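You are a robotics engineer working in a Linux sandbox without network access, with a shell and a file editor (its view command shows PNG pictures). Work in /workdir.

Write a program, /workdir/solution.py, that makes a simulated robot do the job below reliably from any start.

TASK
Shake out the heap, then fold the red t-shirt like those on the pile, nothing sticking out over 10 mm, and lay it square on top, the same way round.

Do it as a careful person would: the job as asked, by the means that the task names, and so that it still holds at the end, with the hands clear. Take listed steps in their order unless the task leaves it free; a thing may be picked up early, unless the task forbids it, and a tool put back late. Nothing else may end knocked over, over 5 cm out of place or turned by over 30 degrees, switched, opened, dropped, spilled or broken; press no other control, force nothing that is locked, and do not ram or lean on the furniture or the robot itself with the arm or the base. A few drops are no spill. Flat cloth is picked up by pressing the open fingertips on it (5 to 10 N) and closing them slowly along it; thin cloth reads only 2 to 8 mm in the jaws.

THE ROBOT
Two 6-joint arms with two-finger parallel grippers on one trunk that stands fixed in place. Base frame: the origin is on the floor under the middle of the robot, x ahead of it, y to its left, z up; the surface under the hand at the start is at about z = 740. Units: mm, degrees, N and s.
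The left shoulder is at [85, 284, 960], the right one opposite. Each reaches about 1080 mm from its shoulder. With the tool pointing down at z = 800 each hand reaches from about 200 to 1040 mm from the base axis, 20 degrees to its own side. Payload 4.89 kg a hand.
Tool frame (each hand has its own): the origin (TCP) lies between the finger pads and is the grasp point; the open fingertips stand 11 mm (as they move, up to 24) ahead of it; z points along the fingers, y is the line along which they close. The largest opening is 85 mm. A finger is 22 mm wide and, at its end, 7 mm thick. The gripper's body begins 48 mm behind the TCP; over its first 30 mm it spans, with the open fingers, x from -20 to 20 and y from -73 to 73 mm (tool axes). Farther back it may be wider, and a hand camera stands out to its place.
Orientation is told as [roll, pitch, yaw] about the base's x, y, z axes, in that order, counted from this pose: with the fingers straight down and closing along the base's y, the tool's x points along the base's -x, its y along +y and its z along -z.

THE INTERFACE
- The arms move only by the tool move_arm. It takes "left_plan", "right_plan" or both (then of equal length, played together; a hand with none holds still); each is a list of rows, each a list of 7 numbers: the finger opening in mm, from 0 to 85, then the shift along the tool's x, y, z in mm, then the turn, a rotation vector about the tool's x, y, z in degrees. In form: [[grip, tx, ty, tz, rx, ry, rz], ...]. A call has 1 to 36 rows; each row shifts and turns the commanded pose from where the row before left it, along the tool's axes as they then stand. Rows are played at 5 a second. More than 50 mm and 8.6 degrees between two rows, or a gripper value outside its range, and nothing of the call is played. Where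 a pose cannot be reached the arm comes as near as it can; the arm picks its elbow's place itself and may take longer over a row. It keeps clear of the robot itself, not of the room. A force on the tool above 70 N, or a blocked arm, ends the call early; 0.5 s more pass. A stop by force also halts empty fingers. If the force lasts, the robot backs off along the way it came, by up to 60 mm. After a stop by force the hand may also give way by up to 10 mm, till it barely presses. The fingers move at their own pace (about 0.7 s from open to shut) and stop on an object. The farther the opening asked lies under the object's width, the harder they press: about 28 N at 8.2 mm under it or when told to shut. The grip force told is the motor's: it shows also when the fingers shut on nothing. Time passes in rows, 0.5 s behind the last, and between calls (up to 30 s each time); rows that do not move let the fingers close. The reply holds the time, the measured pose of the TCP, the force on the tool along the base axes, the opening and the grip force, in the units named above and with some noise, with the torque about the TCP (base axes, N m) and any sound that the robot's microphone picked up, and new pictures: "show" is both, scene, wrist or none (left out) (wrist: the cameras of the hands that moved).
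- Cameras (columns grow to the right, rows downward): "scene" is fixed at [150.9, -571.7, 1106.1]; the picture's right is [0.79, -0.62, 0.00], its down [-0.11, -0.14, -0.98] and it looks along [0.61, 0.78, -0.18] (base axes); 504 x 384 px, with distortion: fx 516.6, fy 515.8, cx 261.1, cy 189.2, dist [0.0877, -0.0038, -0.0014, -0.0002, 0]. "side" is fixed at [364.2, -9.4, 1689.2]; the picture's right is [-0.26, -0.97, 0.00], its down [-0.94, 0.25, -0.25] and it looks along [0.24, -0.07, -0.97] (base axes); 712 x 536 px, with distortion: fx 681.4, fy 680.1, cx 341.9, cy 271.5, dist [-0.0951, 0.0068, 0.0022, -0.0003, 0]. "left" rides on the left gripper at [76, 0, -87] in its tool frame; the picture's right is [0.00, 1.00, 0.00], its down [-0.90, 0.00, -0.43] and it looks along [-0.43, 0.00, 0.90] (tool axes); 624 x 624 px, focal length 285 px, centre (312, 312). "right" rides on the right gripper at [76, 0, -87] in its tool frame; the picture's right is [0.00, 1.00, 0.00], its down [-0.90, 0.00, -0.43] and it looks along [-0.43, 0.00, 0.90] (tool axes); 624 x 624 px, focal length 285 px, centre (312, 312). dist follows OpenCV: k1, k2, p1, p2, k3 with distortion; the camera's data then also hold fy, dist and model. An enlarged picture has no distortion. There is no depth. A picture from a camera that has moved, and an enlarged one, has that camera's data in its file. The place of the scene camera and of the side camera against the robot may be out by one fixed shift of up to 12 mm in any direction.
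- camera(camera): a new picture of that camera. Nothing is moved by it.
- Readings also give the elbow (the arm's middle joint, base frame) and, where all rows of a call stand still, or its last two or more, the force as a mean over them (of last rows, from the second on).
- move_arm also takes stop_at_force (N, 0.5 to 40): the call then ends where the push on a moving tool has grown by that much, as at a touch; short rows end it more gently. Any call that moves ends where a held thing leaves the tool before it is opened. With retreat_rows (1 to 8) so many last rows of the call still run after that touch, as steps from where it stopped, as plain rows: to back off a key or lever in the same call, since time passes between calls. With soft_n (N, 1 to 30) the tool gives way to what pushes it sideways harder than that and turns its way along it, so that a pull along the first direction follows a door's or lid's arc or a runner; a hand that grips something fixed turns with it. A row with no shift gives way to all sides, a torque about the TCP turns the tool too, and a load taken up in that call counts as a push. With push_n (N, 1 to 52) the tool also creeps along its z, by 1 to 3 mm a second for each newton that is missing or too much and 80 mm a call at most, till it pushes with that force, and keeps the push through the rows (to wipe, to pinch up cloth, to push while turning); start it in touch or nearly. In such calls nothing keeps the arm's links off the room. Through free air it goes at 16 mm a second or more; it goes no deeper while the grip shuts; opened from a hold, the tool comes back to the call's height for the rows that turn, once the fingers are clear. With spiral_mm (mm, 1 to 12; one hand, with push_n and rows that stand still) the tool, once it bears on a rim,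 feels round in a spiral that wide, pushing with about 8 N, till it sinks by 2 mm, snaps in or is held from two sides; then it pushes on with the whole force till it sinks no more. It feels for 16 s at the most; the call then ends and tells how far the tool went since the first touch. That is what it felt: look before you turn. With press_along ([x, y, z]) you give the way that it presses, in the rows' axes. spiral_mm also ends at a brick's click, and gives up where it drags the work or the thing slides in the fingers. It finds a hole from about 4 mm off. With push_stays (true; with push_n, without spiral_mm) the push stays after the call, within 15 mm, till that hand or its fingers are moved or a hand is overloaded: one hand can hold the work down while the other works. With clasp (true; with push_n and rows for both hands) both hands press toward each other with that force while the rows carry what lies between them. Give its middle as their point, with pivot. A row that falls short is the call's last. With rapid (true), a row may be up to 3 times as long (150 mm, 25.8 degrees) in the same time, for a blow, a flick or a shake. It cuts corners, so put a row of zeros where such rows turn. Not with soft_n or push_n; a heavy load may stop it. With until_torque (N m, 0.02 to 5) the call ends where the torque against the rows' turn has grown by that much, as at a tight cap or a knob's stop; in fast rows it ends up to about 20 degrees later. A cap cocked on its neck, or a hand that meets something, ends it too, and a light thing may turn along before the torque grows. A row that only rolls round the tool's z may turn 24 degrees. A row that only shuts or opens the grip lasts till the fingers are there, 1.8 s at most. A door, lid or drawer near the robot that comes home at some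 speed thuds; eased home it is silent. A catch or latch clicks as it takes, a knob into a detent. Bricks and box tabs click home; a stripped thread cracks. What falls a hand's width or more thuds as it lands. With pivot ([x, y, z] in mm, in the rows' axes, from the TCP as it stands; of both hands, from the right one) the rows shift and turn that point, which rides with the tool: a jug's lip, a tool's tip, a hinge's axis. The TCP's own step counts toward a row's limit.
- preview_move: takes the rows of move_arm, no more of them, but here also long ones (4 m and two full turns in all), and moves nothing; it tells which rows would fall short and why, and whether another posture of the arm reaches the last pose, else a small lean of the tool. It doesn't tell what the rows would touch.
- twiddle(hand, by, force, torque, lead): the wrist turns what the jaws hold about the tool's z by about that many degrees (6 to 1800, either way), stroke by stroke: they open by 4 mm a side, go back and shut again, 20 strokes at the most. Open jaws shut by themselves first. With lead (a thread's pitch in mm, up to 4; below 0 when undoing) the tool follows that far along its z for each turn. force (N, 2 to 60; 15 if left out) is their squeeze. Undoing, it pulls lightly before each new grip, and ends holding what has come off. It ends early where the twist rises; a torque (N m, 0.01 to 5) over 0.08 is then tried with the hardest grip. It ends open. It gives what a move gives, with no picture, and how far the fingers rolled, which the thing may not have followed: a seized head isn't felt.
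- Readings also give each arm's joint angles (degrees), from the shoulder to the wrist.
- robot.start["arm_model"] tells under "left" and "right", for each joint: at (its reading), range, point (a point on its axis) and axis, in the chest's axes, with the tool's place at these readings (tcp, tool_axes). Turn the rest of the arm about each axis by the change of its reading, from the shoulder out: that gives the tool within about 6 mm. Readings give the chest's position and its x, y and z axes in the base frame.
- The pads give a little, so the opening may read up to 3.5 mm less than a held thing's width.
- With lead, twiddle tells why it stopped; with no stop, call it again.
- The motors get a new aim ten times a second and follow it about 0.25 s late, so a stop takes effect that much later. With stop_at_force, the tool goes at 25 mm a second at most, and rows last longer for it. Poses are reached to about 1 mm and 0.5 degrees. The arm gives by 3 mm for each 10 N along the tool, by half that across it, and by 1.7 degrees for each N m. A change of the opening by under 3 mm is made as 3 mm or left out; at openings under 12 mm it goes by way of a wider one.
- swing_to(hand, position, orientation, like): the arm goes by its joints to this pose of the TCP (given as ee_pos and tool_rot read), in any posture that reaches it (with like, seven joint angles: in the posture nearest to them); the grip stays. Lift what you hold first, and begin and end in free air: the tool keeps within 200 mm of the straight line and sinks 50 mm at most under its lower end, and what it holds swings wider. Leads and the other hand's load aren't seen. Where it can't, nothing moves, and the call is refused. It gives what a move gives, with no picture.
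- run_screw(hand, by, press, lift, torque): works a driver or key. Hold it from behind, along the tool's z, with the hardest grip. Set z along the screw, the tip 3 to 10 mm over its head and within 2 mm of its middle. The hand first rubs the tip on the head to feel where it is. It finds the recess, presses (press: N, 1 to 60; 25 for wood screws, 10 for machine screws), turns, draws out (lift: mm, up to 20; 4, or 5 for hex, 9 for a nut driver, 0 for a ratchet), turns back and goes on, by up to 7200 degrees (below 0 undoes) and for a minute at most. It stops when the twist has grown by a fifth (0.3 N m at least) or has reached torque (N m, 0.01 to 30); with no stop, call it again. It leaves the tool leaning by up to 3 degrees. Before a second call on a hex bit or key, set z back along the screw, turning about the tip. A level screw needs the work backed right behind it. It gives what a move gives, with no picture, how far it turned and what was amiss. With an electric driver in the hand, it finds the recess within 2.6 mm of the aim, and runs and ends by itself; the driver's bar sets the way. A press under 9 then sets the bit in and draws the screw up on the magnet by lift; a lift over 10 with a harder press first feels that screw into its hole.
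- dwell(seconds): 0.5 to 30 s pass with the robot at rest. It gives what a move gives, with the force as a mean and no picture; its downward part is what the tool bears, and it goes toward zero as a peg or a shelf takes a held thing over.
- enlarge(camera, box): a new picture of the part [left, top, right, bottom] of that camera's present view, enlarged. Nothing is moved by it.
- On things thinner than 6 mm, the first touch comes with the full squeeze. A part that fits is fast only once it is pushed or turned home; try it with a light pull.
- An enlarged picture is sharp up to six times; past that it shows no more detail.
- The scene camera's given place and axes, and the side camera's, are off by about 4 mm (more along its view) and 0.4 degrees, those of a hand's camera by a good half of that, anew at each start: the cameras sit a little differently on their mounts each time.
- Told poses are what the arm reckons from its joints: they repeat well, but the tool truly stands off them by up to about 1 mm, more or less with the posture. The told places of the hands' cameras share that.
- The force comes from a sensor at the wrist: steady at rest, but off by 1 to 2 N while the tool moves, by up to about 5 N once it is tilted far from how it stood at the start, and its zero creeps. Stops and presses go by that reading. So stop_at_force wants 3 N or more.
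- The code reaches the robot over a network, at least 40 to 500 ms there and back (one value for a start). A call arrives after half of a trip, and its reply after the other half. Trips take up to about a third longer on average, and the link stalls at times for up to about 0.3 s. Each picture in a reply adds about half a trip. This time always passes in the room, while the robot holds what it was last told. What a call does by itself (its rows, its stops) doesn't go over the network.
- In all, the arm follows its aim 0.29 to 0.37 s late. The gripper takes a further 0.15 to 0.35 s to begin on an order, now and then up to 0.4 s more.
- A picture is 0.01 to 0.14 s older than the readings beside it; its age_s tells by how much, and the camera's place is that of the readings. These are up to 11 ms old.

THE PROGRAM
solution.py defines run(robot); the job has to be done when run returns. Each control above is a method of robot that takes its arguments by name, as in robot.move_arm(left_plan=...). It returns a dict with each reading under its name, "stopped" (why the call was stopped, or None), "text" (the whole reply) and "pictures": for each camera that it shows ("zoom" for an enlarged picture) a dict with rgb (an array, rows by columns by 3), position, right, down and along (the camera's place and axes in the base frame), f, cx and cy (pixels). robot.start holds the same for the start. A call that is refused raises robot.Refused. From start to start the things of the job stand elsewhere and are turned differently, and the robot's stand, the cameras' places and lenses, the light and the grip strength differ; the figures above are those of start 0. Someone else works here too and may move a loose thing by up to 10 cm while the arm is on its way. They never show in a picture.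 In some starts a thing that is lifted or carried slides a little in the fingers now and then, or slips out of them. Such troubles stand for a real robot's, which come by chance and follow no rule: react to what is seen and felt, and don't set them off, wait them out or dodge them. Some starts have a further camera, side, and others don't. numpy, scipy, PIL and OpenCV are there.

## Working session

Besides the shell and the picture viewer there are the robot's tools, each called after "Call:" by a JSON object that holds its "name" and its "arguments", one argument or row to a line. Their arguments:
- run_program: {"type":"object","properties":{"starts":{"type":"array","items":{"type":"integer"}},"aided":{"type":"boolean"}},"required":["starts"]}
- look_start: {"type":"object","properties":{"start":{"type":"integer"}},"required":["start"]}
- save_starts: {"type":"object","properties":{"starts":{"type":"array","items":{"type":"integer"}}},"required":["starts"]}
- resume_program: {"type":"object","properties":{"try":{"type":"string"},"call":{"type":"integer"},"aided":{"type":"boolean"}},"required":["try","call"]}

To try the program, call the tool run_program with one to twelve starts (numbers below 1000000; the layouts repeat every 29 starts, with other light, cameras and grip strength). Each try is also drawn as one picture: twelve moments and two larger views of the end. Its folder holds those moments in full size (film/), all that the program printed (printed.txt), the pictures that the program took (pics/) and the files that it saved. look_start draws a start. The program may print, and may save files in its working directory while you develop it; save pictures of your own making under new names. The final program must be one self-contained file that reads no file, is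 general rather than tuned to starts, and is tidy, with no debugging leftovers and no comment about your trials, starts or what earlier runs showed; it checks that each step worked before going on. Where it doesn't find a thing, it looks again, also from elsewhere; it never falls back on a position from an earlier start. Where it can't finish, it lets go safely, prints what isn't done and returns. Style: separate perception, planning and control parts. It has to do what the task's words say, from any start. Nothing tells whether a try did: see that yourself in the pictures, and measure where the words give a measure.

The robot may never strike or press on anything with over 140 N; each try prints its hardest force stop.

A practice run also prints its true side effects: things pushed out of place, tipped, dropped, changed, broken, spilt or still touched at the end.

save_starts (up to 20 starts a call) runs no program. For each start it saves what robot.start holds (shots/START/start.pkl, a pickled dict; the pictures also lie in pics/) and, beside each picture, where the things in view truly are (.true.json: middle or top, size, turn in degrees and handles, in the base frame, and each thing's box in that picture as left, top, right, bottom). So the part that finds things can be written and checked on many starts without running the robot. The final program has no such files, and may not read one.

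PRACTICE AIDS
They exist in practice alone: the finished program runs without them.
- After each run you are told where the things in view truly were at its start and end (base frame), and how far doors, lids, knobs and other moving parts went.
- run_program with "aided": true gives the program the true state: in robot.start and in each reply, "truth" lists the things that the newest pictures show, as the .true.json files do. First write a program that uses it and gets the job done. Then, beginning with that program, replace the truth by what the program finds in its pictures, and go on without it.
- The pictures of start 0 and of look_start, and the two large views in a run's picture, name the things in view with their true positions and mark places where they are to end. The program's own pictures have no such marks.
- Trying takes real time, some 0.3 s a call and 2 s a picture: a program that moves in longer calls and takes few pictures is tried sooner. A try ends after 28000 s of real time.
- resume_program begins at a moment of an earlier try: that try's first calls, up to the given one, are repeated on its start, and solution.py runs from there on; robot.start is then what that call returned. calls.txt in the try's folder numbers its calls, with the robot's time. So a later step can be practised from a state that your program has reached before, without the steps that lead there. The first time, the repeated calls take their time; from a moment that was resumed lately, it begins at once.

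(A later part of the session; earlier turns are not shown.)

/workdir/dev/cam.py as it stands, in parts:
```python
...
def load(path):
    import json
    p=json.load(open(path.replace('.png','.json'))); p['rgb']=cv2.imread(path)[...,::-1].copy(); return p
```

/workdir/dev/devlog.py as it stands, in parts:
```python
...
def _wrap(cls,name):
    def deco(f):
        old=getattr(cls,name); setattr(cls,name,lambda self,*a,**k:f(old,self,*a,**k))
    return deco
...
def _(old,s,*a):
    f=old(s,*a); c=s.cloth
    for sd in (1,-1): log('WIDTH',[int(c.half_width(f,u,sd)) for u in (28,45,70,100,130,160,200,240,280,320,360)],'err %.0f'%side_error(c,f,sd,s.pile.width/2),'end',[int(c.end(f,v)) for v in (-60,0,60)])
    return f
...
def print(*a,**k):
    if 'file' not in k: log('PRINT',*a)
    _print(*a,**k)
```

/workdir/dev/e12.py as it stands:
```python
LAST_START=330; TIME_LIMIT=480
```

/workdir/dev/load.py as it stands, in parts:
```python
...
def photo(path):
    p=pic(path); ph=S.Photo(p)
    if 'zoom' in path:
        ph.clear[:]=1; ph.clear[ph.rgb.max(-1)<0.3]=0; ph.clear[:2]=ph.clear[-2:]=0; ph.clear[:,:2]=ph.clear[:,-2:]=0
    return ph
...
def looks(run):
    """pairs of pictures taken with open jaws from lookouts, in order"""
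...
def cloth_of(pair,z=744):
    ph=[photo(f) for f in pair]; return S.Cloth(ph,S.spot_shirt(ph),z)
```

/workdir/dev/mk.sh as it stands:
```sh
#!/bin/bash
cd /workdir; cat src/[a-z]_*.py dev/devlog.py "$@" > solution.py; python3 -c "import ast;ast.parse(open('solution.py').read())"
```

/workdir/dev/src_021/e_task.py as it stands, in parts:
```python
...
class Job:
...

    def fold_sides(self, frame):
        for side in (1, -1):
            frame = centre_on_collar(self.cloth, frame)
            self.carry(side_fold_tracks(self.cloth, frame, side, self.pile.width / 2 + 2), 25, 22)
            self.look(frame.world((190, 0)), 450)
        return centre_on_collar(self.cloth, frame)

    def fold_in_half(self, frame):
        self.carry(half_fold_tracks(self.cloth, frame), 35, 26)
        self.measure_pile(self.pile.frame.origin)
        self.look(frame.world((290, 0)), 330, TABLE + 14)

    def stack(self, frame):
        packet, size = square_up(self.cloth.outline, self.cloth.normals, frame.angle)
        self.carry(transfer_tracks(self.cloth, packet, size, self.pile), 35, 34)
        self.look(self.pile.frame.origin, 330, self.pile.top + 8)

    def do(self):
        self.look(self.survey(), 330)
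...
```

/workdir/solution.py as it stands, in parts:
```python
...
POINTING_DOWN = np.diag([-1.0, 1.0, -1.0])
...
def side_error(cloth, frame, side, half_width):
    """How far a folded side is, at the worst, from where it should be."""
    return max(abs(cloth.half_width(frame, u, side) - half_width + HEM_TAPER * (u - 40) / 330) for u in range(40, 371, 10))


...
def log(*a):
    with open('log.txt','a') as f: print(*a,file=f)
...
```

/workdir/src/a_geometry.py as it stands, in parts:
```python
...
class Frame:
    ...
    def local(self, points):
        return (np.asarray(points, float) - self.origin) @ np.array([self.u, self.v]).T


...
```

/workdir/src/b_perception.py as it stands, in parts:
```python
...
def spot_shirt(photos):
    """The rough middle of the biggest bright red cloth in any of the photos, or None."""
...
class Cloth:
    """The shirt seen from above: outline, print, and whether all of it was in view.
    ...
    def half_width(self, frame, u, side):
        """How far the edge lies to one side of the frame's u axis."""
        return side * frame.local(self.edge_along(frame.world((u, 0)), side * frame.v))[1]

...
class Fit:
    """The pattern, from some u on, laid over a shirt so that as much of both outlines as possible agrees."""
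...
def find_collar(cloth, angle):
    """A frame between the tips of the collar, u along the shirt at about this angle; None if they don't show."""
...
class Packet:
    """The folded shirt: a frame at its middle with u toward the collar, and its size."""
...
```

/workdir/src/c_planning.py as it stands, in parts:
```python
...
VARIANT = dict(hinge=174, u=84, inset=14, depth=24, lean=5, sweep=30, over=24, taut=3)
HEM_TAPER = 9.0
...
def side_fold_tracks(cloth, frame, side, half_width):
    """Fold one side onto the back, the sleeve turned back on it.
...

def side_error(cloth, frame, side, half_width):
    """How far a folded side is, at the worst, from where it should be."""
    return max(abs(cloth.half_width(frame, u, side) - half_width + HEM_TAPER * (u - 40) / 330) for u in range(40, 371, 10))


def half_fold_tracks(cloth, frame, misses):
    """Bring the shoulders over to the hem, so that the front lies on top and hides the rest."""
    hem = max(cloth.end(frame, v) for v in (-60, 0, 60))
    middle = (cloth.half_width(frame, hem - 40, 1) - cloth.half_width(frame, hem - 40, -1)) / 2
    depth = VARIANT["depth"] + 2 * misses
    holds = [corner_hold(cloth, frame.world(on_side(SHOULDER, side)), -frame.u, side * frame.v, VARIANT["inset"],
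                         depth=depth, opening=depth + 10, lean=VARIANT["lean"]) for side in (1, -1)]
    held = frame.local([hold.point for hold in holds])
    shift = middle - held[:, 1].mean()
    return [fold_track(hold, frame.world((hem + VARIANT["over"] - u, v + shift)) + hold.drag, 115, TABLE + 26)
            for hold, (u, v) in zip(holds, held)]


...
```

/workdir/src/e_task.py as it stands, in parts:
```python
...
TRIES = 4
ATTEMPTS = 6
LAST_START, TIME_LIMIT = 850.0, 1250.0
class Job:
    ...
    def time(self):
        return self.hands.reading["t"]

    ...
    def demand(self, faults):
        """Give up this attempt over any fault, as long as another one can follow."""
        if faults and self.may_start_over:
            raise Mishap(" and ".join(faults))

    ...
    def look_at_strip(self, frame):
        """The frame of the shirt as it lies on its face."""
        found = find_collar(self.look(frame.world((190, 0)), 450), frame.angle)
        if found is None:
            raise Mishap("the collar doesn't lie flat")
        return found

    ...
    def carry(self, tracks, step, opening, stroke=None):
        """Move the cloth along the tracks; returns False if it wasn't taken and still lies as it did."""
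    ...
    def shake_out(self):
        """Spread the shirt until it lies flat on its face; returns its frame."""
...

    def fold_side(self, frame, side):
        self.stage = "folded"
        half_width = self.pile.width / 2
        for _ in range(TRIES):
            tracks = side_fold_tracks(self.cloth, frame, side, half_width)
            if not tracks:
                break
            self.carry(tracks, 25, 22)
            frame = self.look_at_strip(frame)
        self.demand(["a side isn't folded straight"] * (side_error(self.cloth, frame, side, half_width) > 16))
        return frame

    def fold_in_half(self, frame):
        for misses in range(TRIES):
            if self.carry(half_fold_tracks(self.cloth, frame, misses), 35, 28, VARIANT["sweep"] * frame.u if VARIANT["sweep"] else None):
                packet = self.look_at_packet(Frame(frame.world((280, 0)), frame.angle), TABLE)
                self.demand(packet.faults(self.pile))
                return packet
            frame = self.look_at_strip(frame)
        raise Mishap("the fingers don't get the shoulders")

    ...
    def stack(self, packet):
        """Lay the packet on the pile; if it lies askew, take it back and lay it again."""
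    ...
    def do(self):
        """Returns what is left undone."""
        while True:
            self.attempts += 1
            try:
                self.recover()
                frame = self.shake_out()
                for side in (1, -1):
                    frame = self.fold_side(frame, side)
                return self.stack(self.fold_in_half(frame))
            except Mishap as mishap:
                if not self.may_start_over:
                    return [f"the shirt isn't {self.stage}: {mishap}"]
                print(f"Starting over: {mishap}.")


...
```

```bash
cd /workdir; sed -i 's/abs(a\[.position.\]\[2\]-b\[.position.\]\[2\])<3 and a\[.position.\]\[2\]>1050 and abs(a\[.position.\]\[1\]-b\[.position.\]\[1\])<300/abs(a["position"][2]-b["position"][2])<6 and a["position"][2]>1050 and abs(a["position"][1]-b["position"][1])<330/' dev/load.py; cat > dev/t18.py <<'E'
import sys; sys.path.insert(0,'dev')
from load import *
np.set_printoptions(precision=1,suppress=True)
for s in (30,31,34,35,36,39,40,41):
    L=looks(f'022_start{s}')
    a,b=cloth_of(L[-2]),cloth_of(L[-1]); f=S.find_collar(a,S.Fit(a).frame.angle); g=S.find_collar(b,f.angle)
    print(s,'moved',f.local(g.origin),'%.1f'%(g.angle-f.angle),'before',[int(a.half_width(f,u,sd)) for sd in (1,-1) for u in (84,220,345)],'after(old frame)',[int(b.half_width(f,u,sd)) for sd in (1,-1) for u in (84,220,345)])
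E
python3 dev/t18.py; for s in 30 31 40 41; do tail -12 runs/022_start$s/log.txt | cut -c1-230; done
```

```text
30 moved [1.2 7.1] -1.4 before [171, 153, 151, 165, 138, 137] after(old frame) [104, 103, 95, 160, 130, 129]
31 moved [-0.4  6.6] -0.4 before [180, 152, 150, 182, 139, 139] after(old frame) [95, 95, 92, 177, 130, 129]
34 moved [3.4 3.5] -0.8 before [168, 141, 137, 194, 150, 155] after(old frame) [92, 84, 66, 192, 145, 146]
35 moved [3.1 5.4] -0.3 before [161, 142, 137, 176, 144, 147] after(old frame) [90, 88, 85, 174, 138, 137]
36 moved [1.4 6.3] -0.3 before [180, 150, 149, 169, 139, 136] after(old frame) [94, 95, 94, 165, 132, 129]
39 moved [4.4 5.9] -0.5 before [174, 146, 144, 173, 145, 144] after(old frame) [93, 90, 85, 167, 137, 134]
40 moved [4.7 4.3] -0.7 before [180, 151, 147, 165, 137, 136] after(old frame) [103, 100, 91, 159, 130, 128]
41 moved [3.2 1.9] 1.2 before [174, 152, 149, 169, 135, 134] after(old frame) [91, 91, 92, 167, 130, 125]
LOOK 4 area 113681.0 print None
  move 12 t 118.0 real 8 l [673, 258, 825] 20 [0, 0] e1 w27.5 [-0.3, 0.2, 0.4] r [395, 175, 826] 20 [0, 0] e1 w28.6 [0.1, 0.1, -0.3]
  move 3 t 120.2 real 6 r [396, 175, 745] 20 [0, 0] e1 w28.6 [-0.7, -0.3, 0.6] l [674, 258, 745] 20 [0, 0] e1 w27.5 [0.0, 0.2, 0.7]
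  move 4 push_n t 122.1 real 16 r [397, 175, 743] 20 [-1, 0] e3 w28.6 [-0.9, -1.1, 6.0] l [674, 258, 742] 20 [0, 0] e3 w27.5 [-1.1, -0.1, 7.3]
  move 1 t 124.0 real 18 r [397, 175, 744] 20 [0, 0] e1 w1.7 [-0.5, -1.8, 7.8] l [675, 258, 742] 21 [-1, 0] e1 w2.4 [1.6, -0.5, 8.7]
  move 12 t 127.5 real 29 r [438, 61, 757] 20 [12, -33] e4 w1.7 [1.5, 1.0, -1.9] l [709, 162, 753] 20 [13, -33] e4 w2.4 [0.5, 2.9, -0.7]
  move 5 t 130.0 real 20 r [443, 45, 832] 20 [12, -33] e1 w21.8 [1.5, 1.0, -2.6] l [714, 147, 828] 20 [13, -33] e1 w22.4 [0.7, 2.2, -1.7]
  move 9 t 132.9 real 4 l [597, 191, 1079] 0 [0, 3] e0 w84.7 [0.3, -0.3, 0.0] r [597, -76, 1080] 0 [0, -3] e1 w85.3 [-0.3, -0.1, -1.3]
LOOK 5 area 91572.0 print None
WIDTH [96, 99, 100, 100, 97, 98, 100, 102, 102, 99, 96] err 21 end [390, 390, 390]
WIDTH [100, 136, 164, 168, 173, 178, 133, 131, 130, 129, 128] err 97 end [390, 390, 390]
  move 9 t 137.0 real 4 l [479, 399, 1119] 0 [0, 0] e2 w84.7 [0.6, -0.3, -0.4] r [481, -400, 1119] 0 [0, 0] e1 w85.3 [0.1, 0.0, -0.3]
LOOK 4 area 113886.0 print None
  move 12 t 109.6 real 7 l [674, 175, 825] 20 [0, 0] e1 w28.4 [-0.2, -0.2, 0.6] r [396, 108, 825] 20 [0, 0] e1 w28.0 [-0.4, 0.0, 0.9]
  move 3 t 111.4 real 8 r [397, 107, 745] 20 [0, 0] e1 w28.0 [0.1, -0.1, 1.1] l [675, 174, 745] 20 [0, 0] e1 w28.4 [-0.3, -0.2, 0.6]
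  move 4 push_n t 113.1 real 20 r [397, 108, 743] 20 [0, 0] e2 w28.0 [-0.3, 0.2, 5.0] l [675, 173, 741] 20 [0, 1] e4 w28.8 [-1.5, -0.7, 7.5]
  move 1 t 116.0 real 44 r [398, 108, 743] 20 [0, 0] e1 w3.2 [0.4, -0.5, 6.4] l [676, 173, 742] 19 [0, 1] e1 w2.4 [-0.6, -1.5, 8.8]
  move 12 t 119.3 real 50 r [444, -26, 759] 20 [12, -33] e3 w3.2 [-0.9, 1.5, -0.2] l [707, 80, 753] 20 [12, -33] e5 w2.4 [-1.5, -0.9, 1.7]
  move 5 t 121.7 real 23 r [449, -42, 833] 20 [12, -33] e0 w22.0 [-0.8, 0.5, 0.0] l [713, 64, 826] 20 [12, -33] e1 w22.4 [-1.2, -1.0, 1.0]
  move 9 t 124.4 real 5 l [599, 113, 1080] 0 [0, 3] e1 w85.2 [-0.1, -0.2, 0.2] r [600, -154, 1078] 0 [0, -3] e1 w84.8 [-0.9, 0.2, 0.2]
LOOK 5 area 89080.0 print None
WIDTH [86, 87, 88, 88, 88, 87, 88, 89, 89, 89, 85] err 11 end [386, 386, 386]
WIDTH [104, 139, 172, 187, 190, 164, 136, 135, 135, 134, 134] err 111 end [386, 386, 386]
  move 8 t 127.9 real 5 l [480, 400, 1120] 0 [0, 0] e1 w85.2 [-0.4, -0.2, 0.2] r [481, -399, 1120] 0 [0, 0] e1 w84.8 [0.4, -0.8, 0.1]
LOOK 4 area 111857.0 print None
  move 12 t 117.1 real 8 l [434, 163, 825] 1 [0, 0] e2 w28.4 [0.0, 0.2, 0.3] r [720, 133, 824] 1 [0, 0] e2 w28.4 [0.1, -1.8, 0.2]
  move 3 t 119.2 real 7 l [434, 161, 745] 1 [0, 0] e1 w28.4 [0.2, 0.4, 0.8] r [720, 134, 746] 1 [0, 0] e1 w28.4 [0.2, -1.3, 0.8]
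  move 4 push_n t 121.0 real 19 l [435, 161, 743] 0 [0, 0] e2 w28.4 [0.0, 1.0, 6.2] r [720, 134, 742] 1 [0, 0] e4 w28.4 [0.3, -0.5, 6.7]
  move 1 t 122.9 real 24 l [435, 161, 744] 1 [0, 0] e1 w2.0 [0.4, 0.6, 5.8] r [720, 134, 742] 1 [0, 0] e1 w2.3 [-0.1, -2.0, 7.2]
  move 12 t 126.3 real 52 l [436, 15, 759] 1 [1, -35] e2 w1.7 [0.1, -0.3, 1.4] r [720, 27, 753] 1 [1, -35] e4 w2.3 [-2.0, -0.9, -1.9]
  move 5 t 128.8 real 21 l [436, -2, 833] 1 [1, -35] e1 w21.5 [0.0, -0.5, 0.8] r [721, 10, 828] 1 [1, -35] e1 w22.3 [-1.2, -0.8, -2.6]
  move 9 t 131.6 real 4 l [589, 121, 1080] 0 [0, 3] e2 w85.3 [0.1, 0.1, -0.4] r [587, -146, 1079] 0 [0, -3] e1 w85.3 [-0.3, -1.0, -0.2]
LOOK 5 area 88703.0 print None
WIDTH [97, 98, 100, 97, 95, 96, 98, 98, 97, 93, 90] err 19 end [384, 384, 383]
WIDTH [100, 135, 162, 168, 175, 178, 133, 131, 130, 128, 125] err 100 end [384, 384, 383]
  move 8 t 135.5 real 5 l [480, 400, 1120] 0 [0, 0] e0 w85.3 [0.3, 0.2, -0.7] r [479, -400, 1120] 0 [0, 0] e1 w85.3 [0.3, -0.6, 0.6]
LOOK 4 area 111420.0 print None
  move 12 t 109.8 real 7 l [412, 127, 825] 9 [0, 0] e1 w28.5 [0.1, -0.4, 0.4] r [697, 148, 825] 9 [0, 0] e1 w27.6 [0.0, 0.0, 0.0]
  move 3 t 111.4 real 7 l [413, 126, 745] 9 [0, 0] e1 w28.5 [0.1, 0.1, 1.8] r [698, 148, 745] 9 [0, 0] e0 w27.6 [-0.1, 0.6, 0.2]
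  move 4 push_n t 113.0 real 17 l [413, 126, 744] 9 [0, 0] e1 w28.5 [-0.4, 0.5, 5.3] r [698, 148, 742] 9 [0, 0] e3 w27.9 [-1.1, -0.8, 8.3]
  move 1 t 114.6 real 19 l [413, 126, 745] 9 [0, 0] e1 w3.7 [1.0, 0.1, 7.5] r [699, 148, 743] 9 [0, 0] e1 w2.5 [0.5, 0.0, 7.6]
  move 12 t 117.8 real 32 l [432, -2, 757] 9 [6, -35] e4 w3.7 [1.4, -0.1, 1.1] r [713, 48, 753] 9 [6, -35] e4 w2.5 [-0.5, -1.0, -0.5]
  move 5 t 120.0 real 15 l [435, -19, 832] 9 [6, -35] e0 w22.3 [1.3, 0.0, 1.3] r [716, 31, 827] 9 [6, -35] e0 w22.3 [0.0, -0.5, -0.8]
  move 9 t 122.6 real 5 l [588, 110, 1080] 0 [0, 3] e1 w85.2 [-0.9, -0.6, -0.2] r [589, -158, 1079] 0 [0, -3] e2 w85.2 [0.0, 0.3, -0.3]
LOOK 5 area 86666.0 print None
WIDTH [83, 85, 87, 86, 85, 85, 86, 86, 85, 85, 84] err 7 end [384, 386, 388]
WIDTH [107, 142, 171, 172, 174, 140, 136, 136, 135, 134, 133] err 92 end [384, 386, 388]
  move 8 t 125.8 real 4 l [479, 399, 1119] 0 [0, 0] e1 w85.2 [-0.1, -0.2, 0.2] r [480, -399, 1121] 0 [0, 0] e1 w85.2 [-0.1, 0.7, -0.1]
```

```bash
cd /workdir; python3 - <<'E'
import sys; sys.path.insert(0,'dev')
from load import *
for run in ('017_start21','018_start9','018_start4','018_start0','022_start31'):
    print(run)
    for p in looks(run):
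        ph=[photo(f) for f in p]; m=S.spot_shirt(ph)
        print('  ',p[0][-14:],ph[0].place.round(),None if m is None else S.Cloth(ph,m,744).area)
E
ls runs/017_start21/pics | head -80 | tr '\n' ' '
```

```text
017_start21
   s/005_left.png [ 576.  -87. 1070.] 31444.0
   s/006_left.png [ 646.  188. 1070.] 27784.0
   s/017_left.png [ 530.  205. 1220.] 46591.0
   s/028_left.png [ 496.  252. 1221.] 46200.0
   s/039_left.png [ 530.  204. 1220.] 50475.0
   s/050_left.png [ 531.  203. 1222.] 50360.0
   s/051_left.png [ 525.  186. 1290.] 50232.0
   s/062_left.png [ 497.  253. 1220.] 87420.0
   s/072_left.png [ 531.  204. 1221.] 43592.0
   s/082_left.png [ 530.  205. 1220.] 46106.0
   s/092_left.png [ 497.  252. 1221.] 74906.0
   s/102_left.png [ 532.  207. 1221.] 55101.0
   s/112_left.png [ 496.  252. 1221.] 79454.0
   s/121_left.png [ 497.  219. 1220.] 115021.0
   s/128_left.png [ 502.  216. 1190.] 89170.0
   s/135_left.png [ 500.  216. 1191.] 67468.0
   s/142_left.png [ 573.  -87. 1071.] 35163.0
   s/143_left.png [ 606.  200. 1070.] 34987.0
   s/151_left.png [ 572.  -86. 1071.] 34485.0
018_start9
   s/005_left.png [ 593.    6. 1070.] 29556.0
   s/006_left.png [ 660.  318. 1070.] 27620.0
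   s/017_left.png [ 554.  234. 1221.] 43041.0
   s/028_left.png [ 511.  331. 1220.] 91227.0
   s/039_left.png [ 522.  332. 1221.] 114087.0
   s/048_left.png [ 526.  320. 1190.] 88444.0
   s/056_left.png [ 531.  323. 1192.] 70685.0
   s/064_left.png [ 593.    5. 1071.] 35943.0
   s/065_left.png [ 644.  321. 1071.] 36243.0
   s/073_left.png [ 592.    5. 1071.] 37899.0
018_start4
   s/005_left.png [ 543. -113. 1070.] 31126.0
   s/006_left.png [ 620.  137. 1070.] 27282.0
   s/017_left.png [ 554.  236. 1221.] 43751.0
   s/028_left.png [ 630.  218. 1198.] 90945.0
   s/030_left.png [ 639.  203. 1221.] 91092.0
   s/031_left.png [ 610.  234. 1290.] 91050.0
   s/041_left.png [ 562. -116. 1220.] 100594.0
   s/052_left.png [ 523.  142. 1221.] 107394.0
018_start0
   s/005_left.png [ 593.  -65. 1070.] 30759.0
   s/006_left.png [ 704.  257. 1070.] 27370.0
   s/017_left.png [ 554.  234. 1220.] 42899.0
   s/028_left.png [ 496.  252. 1221.] 87116.0
   s/039_left.png [ 486.  253. 1220.] 111973.0
   s/048_left.png [ 492.  242. 1190.] 87508.0
   s/056_left.png [ 496.  251. 1189.] 67122.0
022_start31
   s/005_left.png [ 716.  -83. 1070.] 21049.0
   s/006_left.png [ 658.   96. 1070.] 27698.0
   s/020_left.png [ 555.  236. 1221.] 45072.0
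   s/034_left.png [ 463.  155. 1220.] 83879.0
   s/048_left.png [ 516.  124. 1220.] 113886.0
   s/058_left.png [ 523.  119. 1191.] 89080.0
000_left.json 000_left.png 000_right.json 000_right.png 000_scene.json 000_scene.png 000_side.json 000_side.png 001_left.json 001_left.png 001_right.json 001_right.png 002_left.json 002_left.png 002_right.json 002_right.png 003_left.json 003_left.png 003_right.json 003_right.png 005_left.json 005_left.png 005_right.json 005_right.png 006_left.json 006_left.png 006_right.json 006_right.png 008_left.json 008_left.png 008_right.json 008_right.png 012_scene.json 012_scene.png 013_scene.json 013_scene.png 014_scene.json 014_scene.png 015_scene.json 015_scene.png 017_left.json 017_left.png 017_right.json 017_right.png 019_left.json 019_left.png 019_right.json 019_right.png 023_scene.json 023_scene.png 024_scene.json 024_scene.png 025_scene.json 025_scene.png 026_scene.json 026_scene.png 028_left.json 028_left.png 028_right.json 028_right.png 030_left.json 030_left.png 030_right.json 030_right.png 034_scene.json 034_scene.png 035_scene.json 035_scene.png 036_scene.json 036_scene.png 037_scene.json 037_scene.png 039_left.json 039_left.png 039_right.json 039_right.png 041_left.json 041_left.png 041_right.json 041_right.png 
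```

```bash
cd /workdir; cat > dev/fake.py <<'E'
"""Replays recorded pictures to run through the program's code paths offline."""
import sys,os,json,pickle,inspect,cv2,numpy as np,importlib.util,time
from scipy.spatial.transform import Rotation as R
os.makedirs('/tmp/fake',exist_ok=True); os.chdir('/tmp/fake'); os.system('rm -f log.txt v*.png')
spec=importlib.util.spec_from_file_location('sol','/workdir/solution.py'); S=importlib.util.module_from_spec(spec); sys.modules['sol']=S; spec.loader.exec_module(S)
RUN='/workdir/runs/018_start9/pics/'
def pic(n,h):
    p=json.load(open(f'{RUN}{n:03d}_{h}.json')); p['rgb']=cv2.imread(f'{RUN}{n:03d}_{h}.png')[...,::-1].copy(); return p
class Fake:
    class Refused(Exception): pass
    def __init__(s,states,slip=(),miss=()):
        s.start=pickle.load(open('/workdir/shots/9/start.pkl','rb')); s.r=dict(s.start); s.states=states; s.k=0; s.n=0; s.pinches=0; s.slip=set(slip); s.miss=set(miss); s.carried=False
    def camera(s,**k): return s.r
    def move_arm(s,left_plan=None,right_plan=None,show=None,**o):
        r=s.r=dict(s.r); r['stopped']=None; shut=False
        for h,plan in (('left',left_plan),('right',right_plan)):
            if plan is None: continue
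            assert 1<=len(plan)<=36
            A=R.from_euler('xyz',r[h+'_tool_rot'],degrees=True).as_matrix()@S.POINTING_DOWN; p=np.array(r[h+'_ee_pos'],float); k=3 if o.get('rapid') else 1
            for row in plan:
                if np.linalg.norm(row[1:4])>50*k or np.linalg.norm(row[4:])>8.6*k: raise s.Refused(str(row))
                p=p+A@row[1:4]; A=A@R.from_rotvec(row[4:],degrees=True).as_matrix()
            r[h+'_ee_pos']=p.tolist(); r[h+'_tool_rot']=R.from_matrix(A@S.POINTING_DOWN.T).as_euler('xyz',degrees=True).tolist()
            was=r[h+'_width']; g=plan[-1][0]
            if g==0 and was>5: shut=True
            r[h+'_width']=g if g>0 else (0.2 if s.pinches+1 in s.miss and shut else 2.5 if shut else was); r[h+'_force']=[0,0,o.get('push_n',0)]
            if g==0 and not shut and len(plan)>5:
                s.carried=True
                if s.pinches in s.slip: s.slip.discard(s.pinches); r['stopped']='the held thing left the tool'; r[h+'_width']=0.2
            if g>0 and s.carried: s.carried=False; s.k=min(s.k+1,len(s.states)-1)
        s.pinches+=shut; r['t']=r['t']+1+0.2*len(plan or left_plan)
        if show=='wrist':
            names=[f.function for f in inspect.stack()]
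            n=s.states[s.k]
            if 'measure_pile' in names: n=5 if n<60 else 64
            elif 'survey' in names: n=1+s.n%3; s.n+=1
            r['pictures']={h:pic(n,h) for h in S.HANDS}
        return r
CASES={'plain':([6,17,28,39,48,56,65,73],(),()),
       'miss':([6,17,28,39,48,56,65,73],(),(1,5,7,9,11)),
       'slip':([6,17,17,28,39,48,56,6,17,28,39,48,56,65,73],(1,7),()),
       'askew':([6,17,28,39,48,56,65,65,65,73],(),()),
       'stuck':([6,17],(),())}
for c in sys.argv[1:]:
    t=time.process_time(); f=Fake(*CASES[c]); S.run(f); print(c,'t',f.r['t'],'state',f.k,'cpu %.0f'%(time.process_time()-t))
E
python3 - <<'E'
s=open('/workdir/src/e_task.py').read()
s=s.replace("""        self.demand(["a side isn't folded straight"] * (side_error(self.cloth, frame, side, half_width) > 16))
""","""        if side_error(self.cloth, frame, side, half_width) > 22:
            self.demand(["a side isn't folded straight"])
""")
open('/workdir/src/e_task.py','w').write(s)
E
bash dev/mk.sh dev/e12.py; python3 dev/fake.py plain; grep -v "^  move" /tmp/fake/log.txt; python3 dev/fake.py miss slip askew stuck
```

```text
Starting over: it isn't as wide as those on the pile.
Not done: the shirt isn't shaken out: it doesn't come to lie flat.
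plain t 496.2000000000004 state 7 cpu 41
PILE True [ 616. -135.] 17.2 190 173 781
LOOK 1 area 27620.0 print None
SPREAD single (['left'], Frame(origin=array([800.,  96.]), angle=0))
LOOK 2 area 43041.0 print None
SPREAD ends (['left', 'right'], Frame(origin=array([416., 192.]), angle=180))
LOOK 3 area 91227.0 print None
SPREAD hem (['left', 'right'], Frame(origin=array([736., 192.]), angle=0))
LOOK 4 area 114087.0 print None
LOOK 5 area 88444.0 print None
WIDTH [94, 95, 93, 92, 90, 91, 93, 93, 92, 92, 90] err 14 end [387, 388, 387]
WIDTH [95, 127, 162, 173, 175, 179, 133, 132, 131, 130, 128] err 97 end [387, 388, 387]
LOOK 6 area 70685.0 print None
WIDTH [93, 95, 94, 93, 90, 89, 90, 91, 91, 91, 88] err 13 end [389, 388, 385]
WIDTH [92, 95, 98, 98, 97, 96, 96, 96, 95, 93, 88] err 16 end [389, 388, 385]
LOOK 7 area 35436.0 print [631.02243784 187.94026683]
PACKET [671. 172.] ang 0.5 L 194 W 201 fill 0.91 out 1.3 lead 9.9 ["it isn't as wide as those on the pile"] onpile [ 31. 161.] [251. 394.] turn -16.6 False
PRINT Starting over: it isn't as wide as those on the pile.
LOOK 8 area 36243.0 print [630.48900682 188.00530705]
SPREAD single (['left'], Frame(origin=array([800.,  96.]), angle=0))
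LOOK 9 area 37899.0 print [ 561.25079323 -142.31610259]
SPREAD single (['left'], Frame(origin=array([800.,  96.]), angle=0))
MISSED the shirt lies elsewhere now
LOOK 10 area 37899.0 print [ 561.25079323 -142.31610259]
SPREAD single (['left'], Frame(origin=array([800.,  96.]), angle=0))
LOOK 11 area 37899.0 print [ 561.25079323 -142.31610259]
SPREAD single (['left'], Frame(origin=array([800.,  96.]), angle=0))
MISSED the shirt lies elsewhere now
LOOK 12 area 37899.0 print [ 561.25079323 -142.31610259]
SPREAD single (['left'], Frame(origin=array([800.,  96.]), angle=0))
LOOK 13 area 37899.0 print [ 561.25079323 -142.31610259]
SPREAD single (['left'], Frame(origin=array([800.,  96.]), angle=0))
MISSED the shirt lies elsewhere now
LOOK 14 area 37899.0 print [ 561.25079323 -142.31610259]
SPREAD single (['left'], Frame(origin=array([800.,  96.]), angle=0))
LOOK 15 area 37899.0 print [ 561.25079323 -142.31610259]
SPREAD single (['left'], Frame(origin=array([800.,  96.]), angle=0))
MISSED the shirt lies elsewhere now
LOOK 16 area 37899.0 print [ 561.25079323 -142.31610259]
SPREAD single (['left'], Frame(origin=array([800.,  96.]), angle=0))
LOOK 17 area 37899.0 print [ 561.25079323 -142.31610259]
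SPREAD single (['left'], Frame(origin=array([800.,  96.]), angle=0))
MISSED the shirt lies elsewhere now
LOOK 18 area 37899.0 print [ 561.25079323 -142.31610259]
SPREAD single (['left'], Frame(origin=array([800.,  96.]), angle=0))
LOOK 19 area 37899.0 print [ 561.25079323 -142.31610259]
SPREAD single (['left'], Frame(origin=array([800.,  96.]), angle=0))
MISSED the shirt lies elsewhere now
LOOK 20 area 37899.0 print [ 561.25079323 -142.31610259]
SPREAD single (['left'], Frame(origin=array([800.,  96.]), angle=0))
LOOK 21 area 37899.0 print [ 561.25079323 -142.31610259]
SPREAD single (['left'], Frame(origin=array([800.,  96.]), angle=0))
MISSED the shirt lies elsewhere now
LOOK 22 area 37899.0 print [ 561.25079323 -142.31610259]
SPREAD single (['left'], Frame(origin=array([800.,  96.]), angle=0))
LOOK 23 area 37899.0 print [ 561.25079323 -142.31610259]
SPREAD single (['left'], Frame(origin=array([800.,  96.]), angle=0))
MISSED the shirt lies elsewhere now
LOOK 24 area 37899.0 print [ 561.25079323 -142.31610259]
SPREAD single (['left'], Frame(origin=array([800.,  96.]), angle=0))
LOOK 25 area 37899.0 print [ 561.25079323 -142.31610259]
SPREAD single (['left'], Frame(origin=array([800.,  96.]), angle=0))
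MISSED the shirt lies elsewhere now
LOOK 26 area 37899.0 print [ 561.25079323 -142.31610259]
SPREAD single (['left'], Frame(origin=array([800.,  96.]), angle=0))
LOOK 27 area 37899.0 print [ 561.25079323 -142.31610259]
SPREAD single (['left'], Frame(origin=array([800.,  96.]), angle=0))
MISSED the shirt lies elsewhere now
LOOK 28 area 37899.0 print [ 561.25079323 -142.31610259]
SPREAD single (['left'], Frame(origin=array([800.,  96.]), angle=0))
LOOK 29 area 37899.0 print [ 561.25079323 -142.31610259]
PRINT Not done: the shirt isn't shaken out: it doesn't come to lie flat.
Starting over: it isn't as wide as those on the pile.
Not done: the shirt isn't shaken out: it doesn't come to lie flat.
miss t 499.2000000000004 state 7 cpu 39
Starting over: the held thing left the tool.
Starting over: it isn't as wide as those on the pile.
Not done: the shirt isn't shaken out: it doesn't come to lie flat.
slip t 487.6000000000003 state 14 cpu 33
Starting over: it isn't as wide as those on the pile.
Not done: the shirt isn't shaken out: it doesn't come to lie flat.
askew t 499.80000000000047 state 9 cpu 39
Not done: the shirt isn't shaken out: it doesn't come to lie flat.
stuck t 495.2000000000006 state 1 cpu 26
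```

```bash
cd /workdir; python3 - <<'E'
s=open('/workdir/src/e_task.py').read()
old=s[s.index("    def fold_side(self"):s.index("    def fold_in_half")]
new='''    def fold_sides(self, frame):
        """Fold both sides in; the second makes up for what the first came out too wide or narrow."""
        self.stage = "folded"
        half_width = aim = self.pile.width / 2 - 2
        for side in (1, -1):
            for _ in range(TRIES):
                tracks = side_fold_tracks(self.cloth, frame, side, aim)
                if not tracks:
                    break
                self.carry(tracks, 25, 22)
                frame = self.look_at_strip(frame)
            errors = side_errors(self.cloth, frame, side, aim)
            if np.abs(errors).max() > 22:
                self.demand(["a side isn't folded straight"])
            aim = half_width - np.clip(np.median(errors), -4, 9)
        return frame

'''
s=s.replace(old,new)
s=s.replace("""                frame = self.shake_out()
                for side in (1, -1):
                    frame = self.fold_side(frame, side)
                return self.stack(self.fold_in_half(frame))
""","""                return self.stack(self.fold_in_half(self.fold_sides(self.shake_out())))
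""")
open('/workdir/src/e_task.py','w').write(s)
s=open('/workdir/src/c_planning.py').read()
old=s[s.index("def side_error("):s.index("def half_fold_tracks")]
new='''def side_errors(cloth, frame, side, half_width):
    """By how much a folded side is too wide, at places along it."""
    return np.array([cloth.half_width(frame, u, side) - half_width + HEM_TAPER * (u - 40) / 330
                     for u in range(40, 371, 10)])


'''
s=s.replace(old,new)
open('/workdir/src/c_planning.py','w').write(s)
s=open('/workdir/dev/devlog.py').read()
s=s.replace("'err %.0f'%side_error(c,f,sd,s.pile.width/2),","")
open('/workdir/dev/devlog.py','w').write(s)
s=open('/workdir/dev/fake.py').read()
s=s.replace("CASES={","_f=S.Packet.faults; S.Packet.faults=lambda p,q:[f for f in _f(p,q) if 'wide' not in f]\nCASES={")
open('/workdir/dev/fake.py','w').write(s)
E
bash dev/mk.sh dev/e12.py; python3 dev/fake.py plain; grep -v "^  move" /tmp/fake/log.txt | head -30; python3 dev/fake.py miss slip askew
```

```text
Starting over: a side isn't folded straight.
Not done: the shirt isn't shaken out: it doesn't come to lie flat.
plain t 485.4000000000004 state 7 cpu 42
PILE True [ 616. -135.] 17.2 190 173 781
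LOOK 1 area 27620.0 print None
SPREAD single (['left'], Frame(origin=array([800.,  96.]), angle=0))
LOOK 2 area 43041.0 print None
SPREAD ends (['left', 'right'], Frame(origin=array([416., 192.]), angle=180))
LOOK 3 area 91227.0 print None
SPREAD hem (['left', 'right'], Frame(origin=array([736., 192.]), angle=0))
LOOK 4 area 114087.0 print None
LOOK 5 area 88444.0 print None
WIDTH [94, 95, 93, 92, 90, 91, 93, 93, 92, 92, 90] end [387, 388, 387]
WIDTH [95, 127, 162, 173, 175, 179, 133, 132, 131, 130, 128] end [387, 388, 387]
LOOK 6 area 70685.0 print None
WIDTH [93, 95, 94, 93, 90, 89, 90, 91, 91, 91, 88] end [389, 388, 385]
WIDTH [92, 95, 98, 98, 97, 96, 96, 96, 95, 93, 88] end [389, 388, 385]
PRINT Starting over: a side isn't folded straight.
LOOK 7 area 70685.0 print None
SPREAD single (['left'], Frame(origin=array([800.,  96.]), angle=0))
LOOK 8 area 36243.0 print [630.48900682 188.00530705]
SPREAD single (['left'], Frame(origin=array([800.,  96.]), angle=0))
MISSED the shirt lies elsewhere now
LOOK 9 area 36243.0 print [630.48900682 188.00530705]
SPREAD single (['left'], Frame(origin=array([800.,  96.]), angle=0))
LOOK 10 area 37899.0 print [ 561.25079323 -142.31610259]
SPREAD single (['left'], Frame(origin=array([800.,  96.]), angle=0))
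MISSED the shirt lies elsewhere now
LOOK 11 area 37899.0 print [ 561.25079323 -142.31610259]
SPREAD single (['left'], Frame(origin=array([800.,  96.]), angle=0))
LOOK 12 area 37899.0 print [ 561.25079323 -142.31610259]
SPREAD single (['left'], Frame(origin=array([800.,  96.]), angle=0))
MISSED the shirt lies elsewhere now
Starting over: a side isn't folded straight.
Not done: the shirt isn't shaken out: it doesn't come to lie flat.
miss t 488.4000000000004 state 7 cpu 40
Starting over: a side isn't folded straight.
Starting over: a side isn't folded straight.
Not done: the shirt isn't shaken out: it doesn't come to lie flat.
slip t 494.80000000000047 state 14 cpu 37
Starting over: a side isn't folded straight.
Not done: the shirt isn't shaken out: it doesn't come to lie flat.
askew t 489.0000000000004 state 9 cpu 43
```

```bash
cd /workdir; sed -i 's/^CASES={/_e=S.side_errors; S.side_errors=lambda *a:_e(*a)\/2\nCASES={/' dev/fake.py
cat > dev/e12.py <<'E'
LAST_START=0; TIME_LIMIT=400; ATTEMPTS=1
@_wrap(Job,'fold_sides')
def _(old,s,frame):
    k=int(abs(s.hands.robot.start['right_ee_pos'][0])*10)%2
    VARIANT.update([dict(sweep=30),dict(sweep=0)][k]); log('VARIANT',VARIANT)
    return old(s,frame)
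E
bash dev/mk.sh dev/e12.py; python3 dev/fake.py plain; grep -v "^  move" /tmp/fake/log.txt | head -30; sed -i 's/LAST_START=0; TIME_LIMIT=400; ATTEMPTS=1/LAST_START=330; TIME_LIMIT=480/' dev/e12.py;  bash dev/mk.sh dev/e12.py; python3 dev/fake.py miss slip askew
```

```text
The shirt lies folded on the pile.
plain t 166.8 state 7 cpu 11
PILE True [ 616. -135.] 17.2 190 173 781
LOOK 1 area 27620.0 print None
SPREAD single (['left'], Frame(origin=array([800.,  96.]), angle=0))
LOOK 2 area 43041.0 print None
SPREAD ends (['left', 'right'], Frame(origin=array([416., 192.]), angle=180))
LOOK 3 area 91227.0 print None
SPREAD hem (['left', 'right'], Frame(origin=array([736., 192.]), angle=0))
LOOK 4 area 114087.0 print None
VARIANT {'hinge': 174, 'u': 84, 'inset': 14, 'depth': 24, 'lean': 5, 'sweep': 0, 'over': 24, 'taut': 3}
LOOK 5 area 88444.0 print None
WIDTH [94, 95, 93, 92, 90, 91, 93, 93, 92, 92, 90] end [387, 388, 387]
WIDTH [95, 127, 162, 173, 175, 179, 133, 132, 131, 130, 128] end [387, 388, 387]
LOOK 6 area 70685.0 print None
WIDTH [93, 95, 94, 93, 90, 89, 90, 91, 91, 91, 88] end [389, 388, 385]
WIDTH [92, 95, 98, 98, 97, 96, 96, 96, 95, 93, 88] end [389, 388, 385]
LOOK 7 area 35436.0 print [631.02243784 187.94026683]
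PACKET [671. 172.] ang 0.5 L 194 W 201 fill 0.91 out 1.3 lead 9.9 [] onpile [ 31. 161.] [251. 394.] turn -16.6 False
PILE True [ 616. -135.] 17.1 189 173 782
LOOK 8 area 34589.0 print [ 565.07741935 -140.8911641 ]
PACKET [ 612. -139.] ang 18.9 L 192 W 199 fill 0.91 out 2.1 lead 2.5 [] onpile [-100. -105.] [90. 96.] turn 1.8 True
PRINT The shirt lies folded on the pile.
The shirt lies folded on the pile.
miss t 231.00000000000003 state 7 cpu 14
Starting over: the held thing left the tool.
The shirt lies folded on the pile.
slip t 312.80000000000007 state 14 cpu 18
Starting over: it isn't as long as those on the pile and it isn't square and something sticks out at a side.
Not done: the shirt isn't shaken out: it doesn't come to lie flat.
askew t 487.2000000000004 state 9 cpu 36
```

```bash
cd /workdir; sed -i 's/LAST_START=330; TIME_LIMIT=480/LAST_START=0; TIME_LIMIT=300; ATTEMPTS=1/' dev/e12.py;  bash dev/mk.sh dev/e12.py
```

```text
(no output)
```

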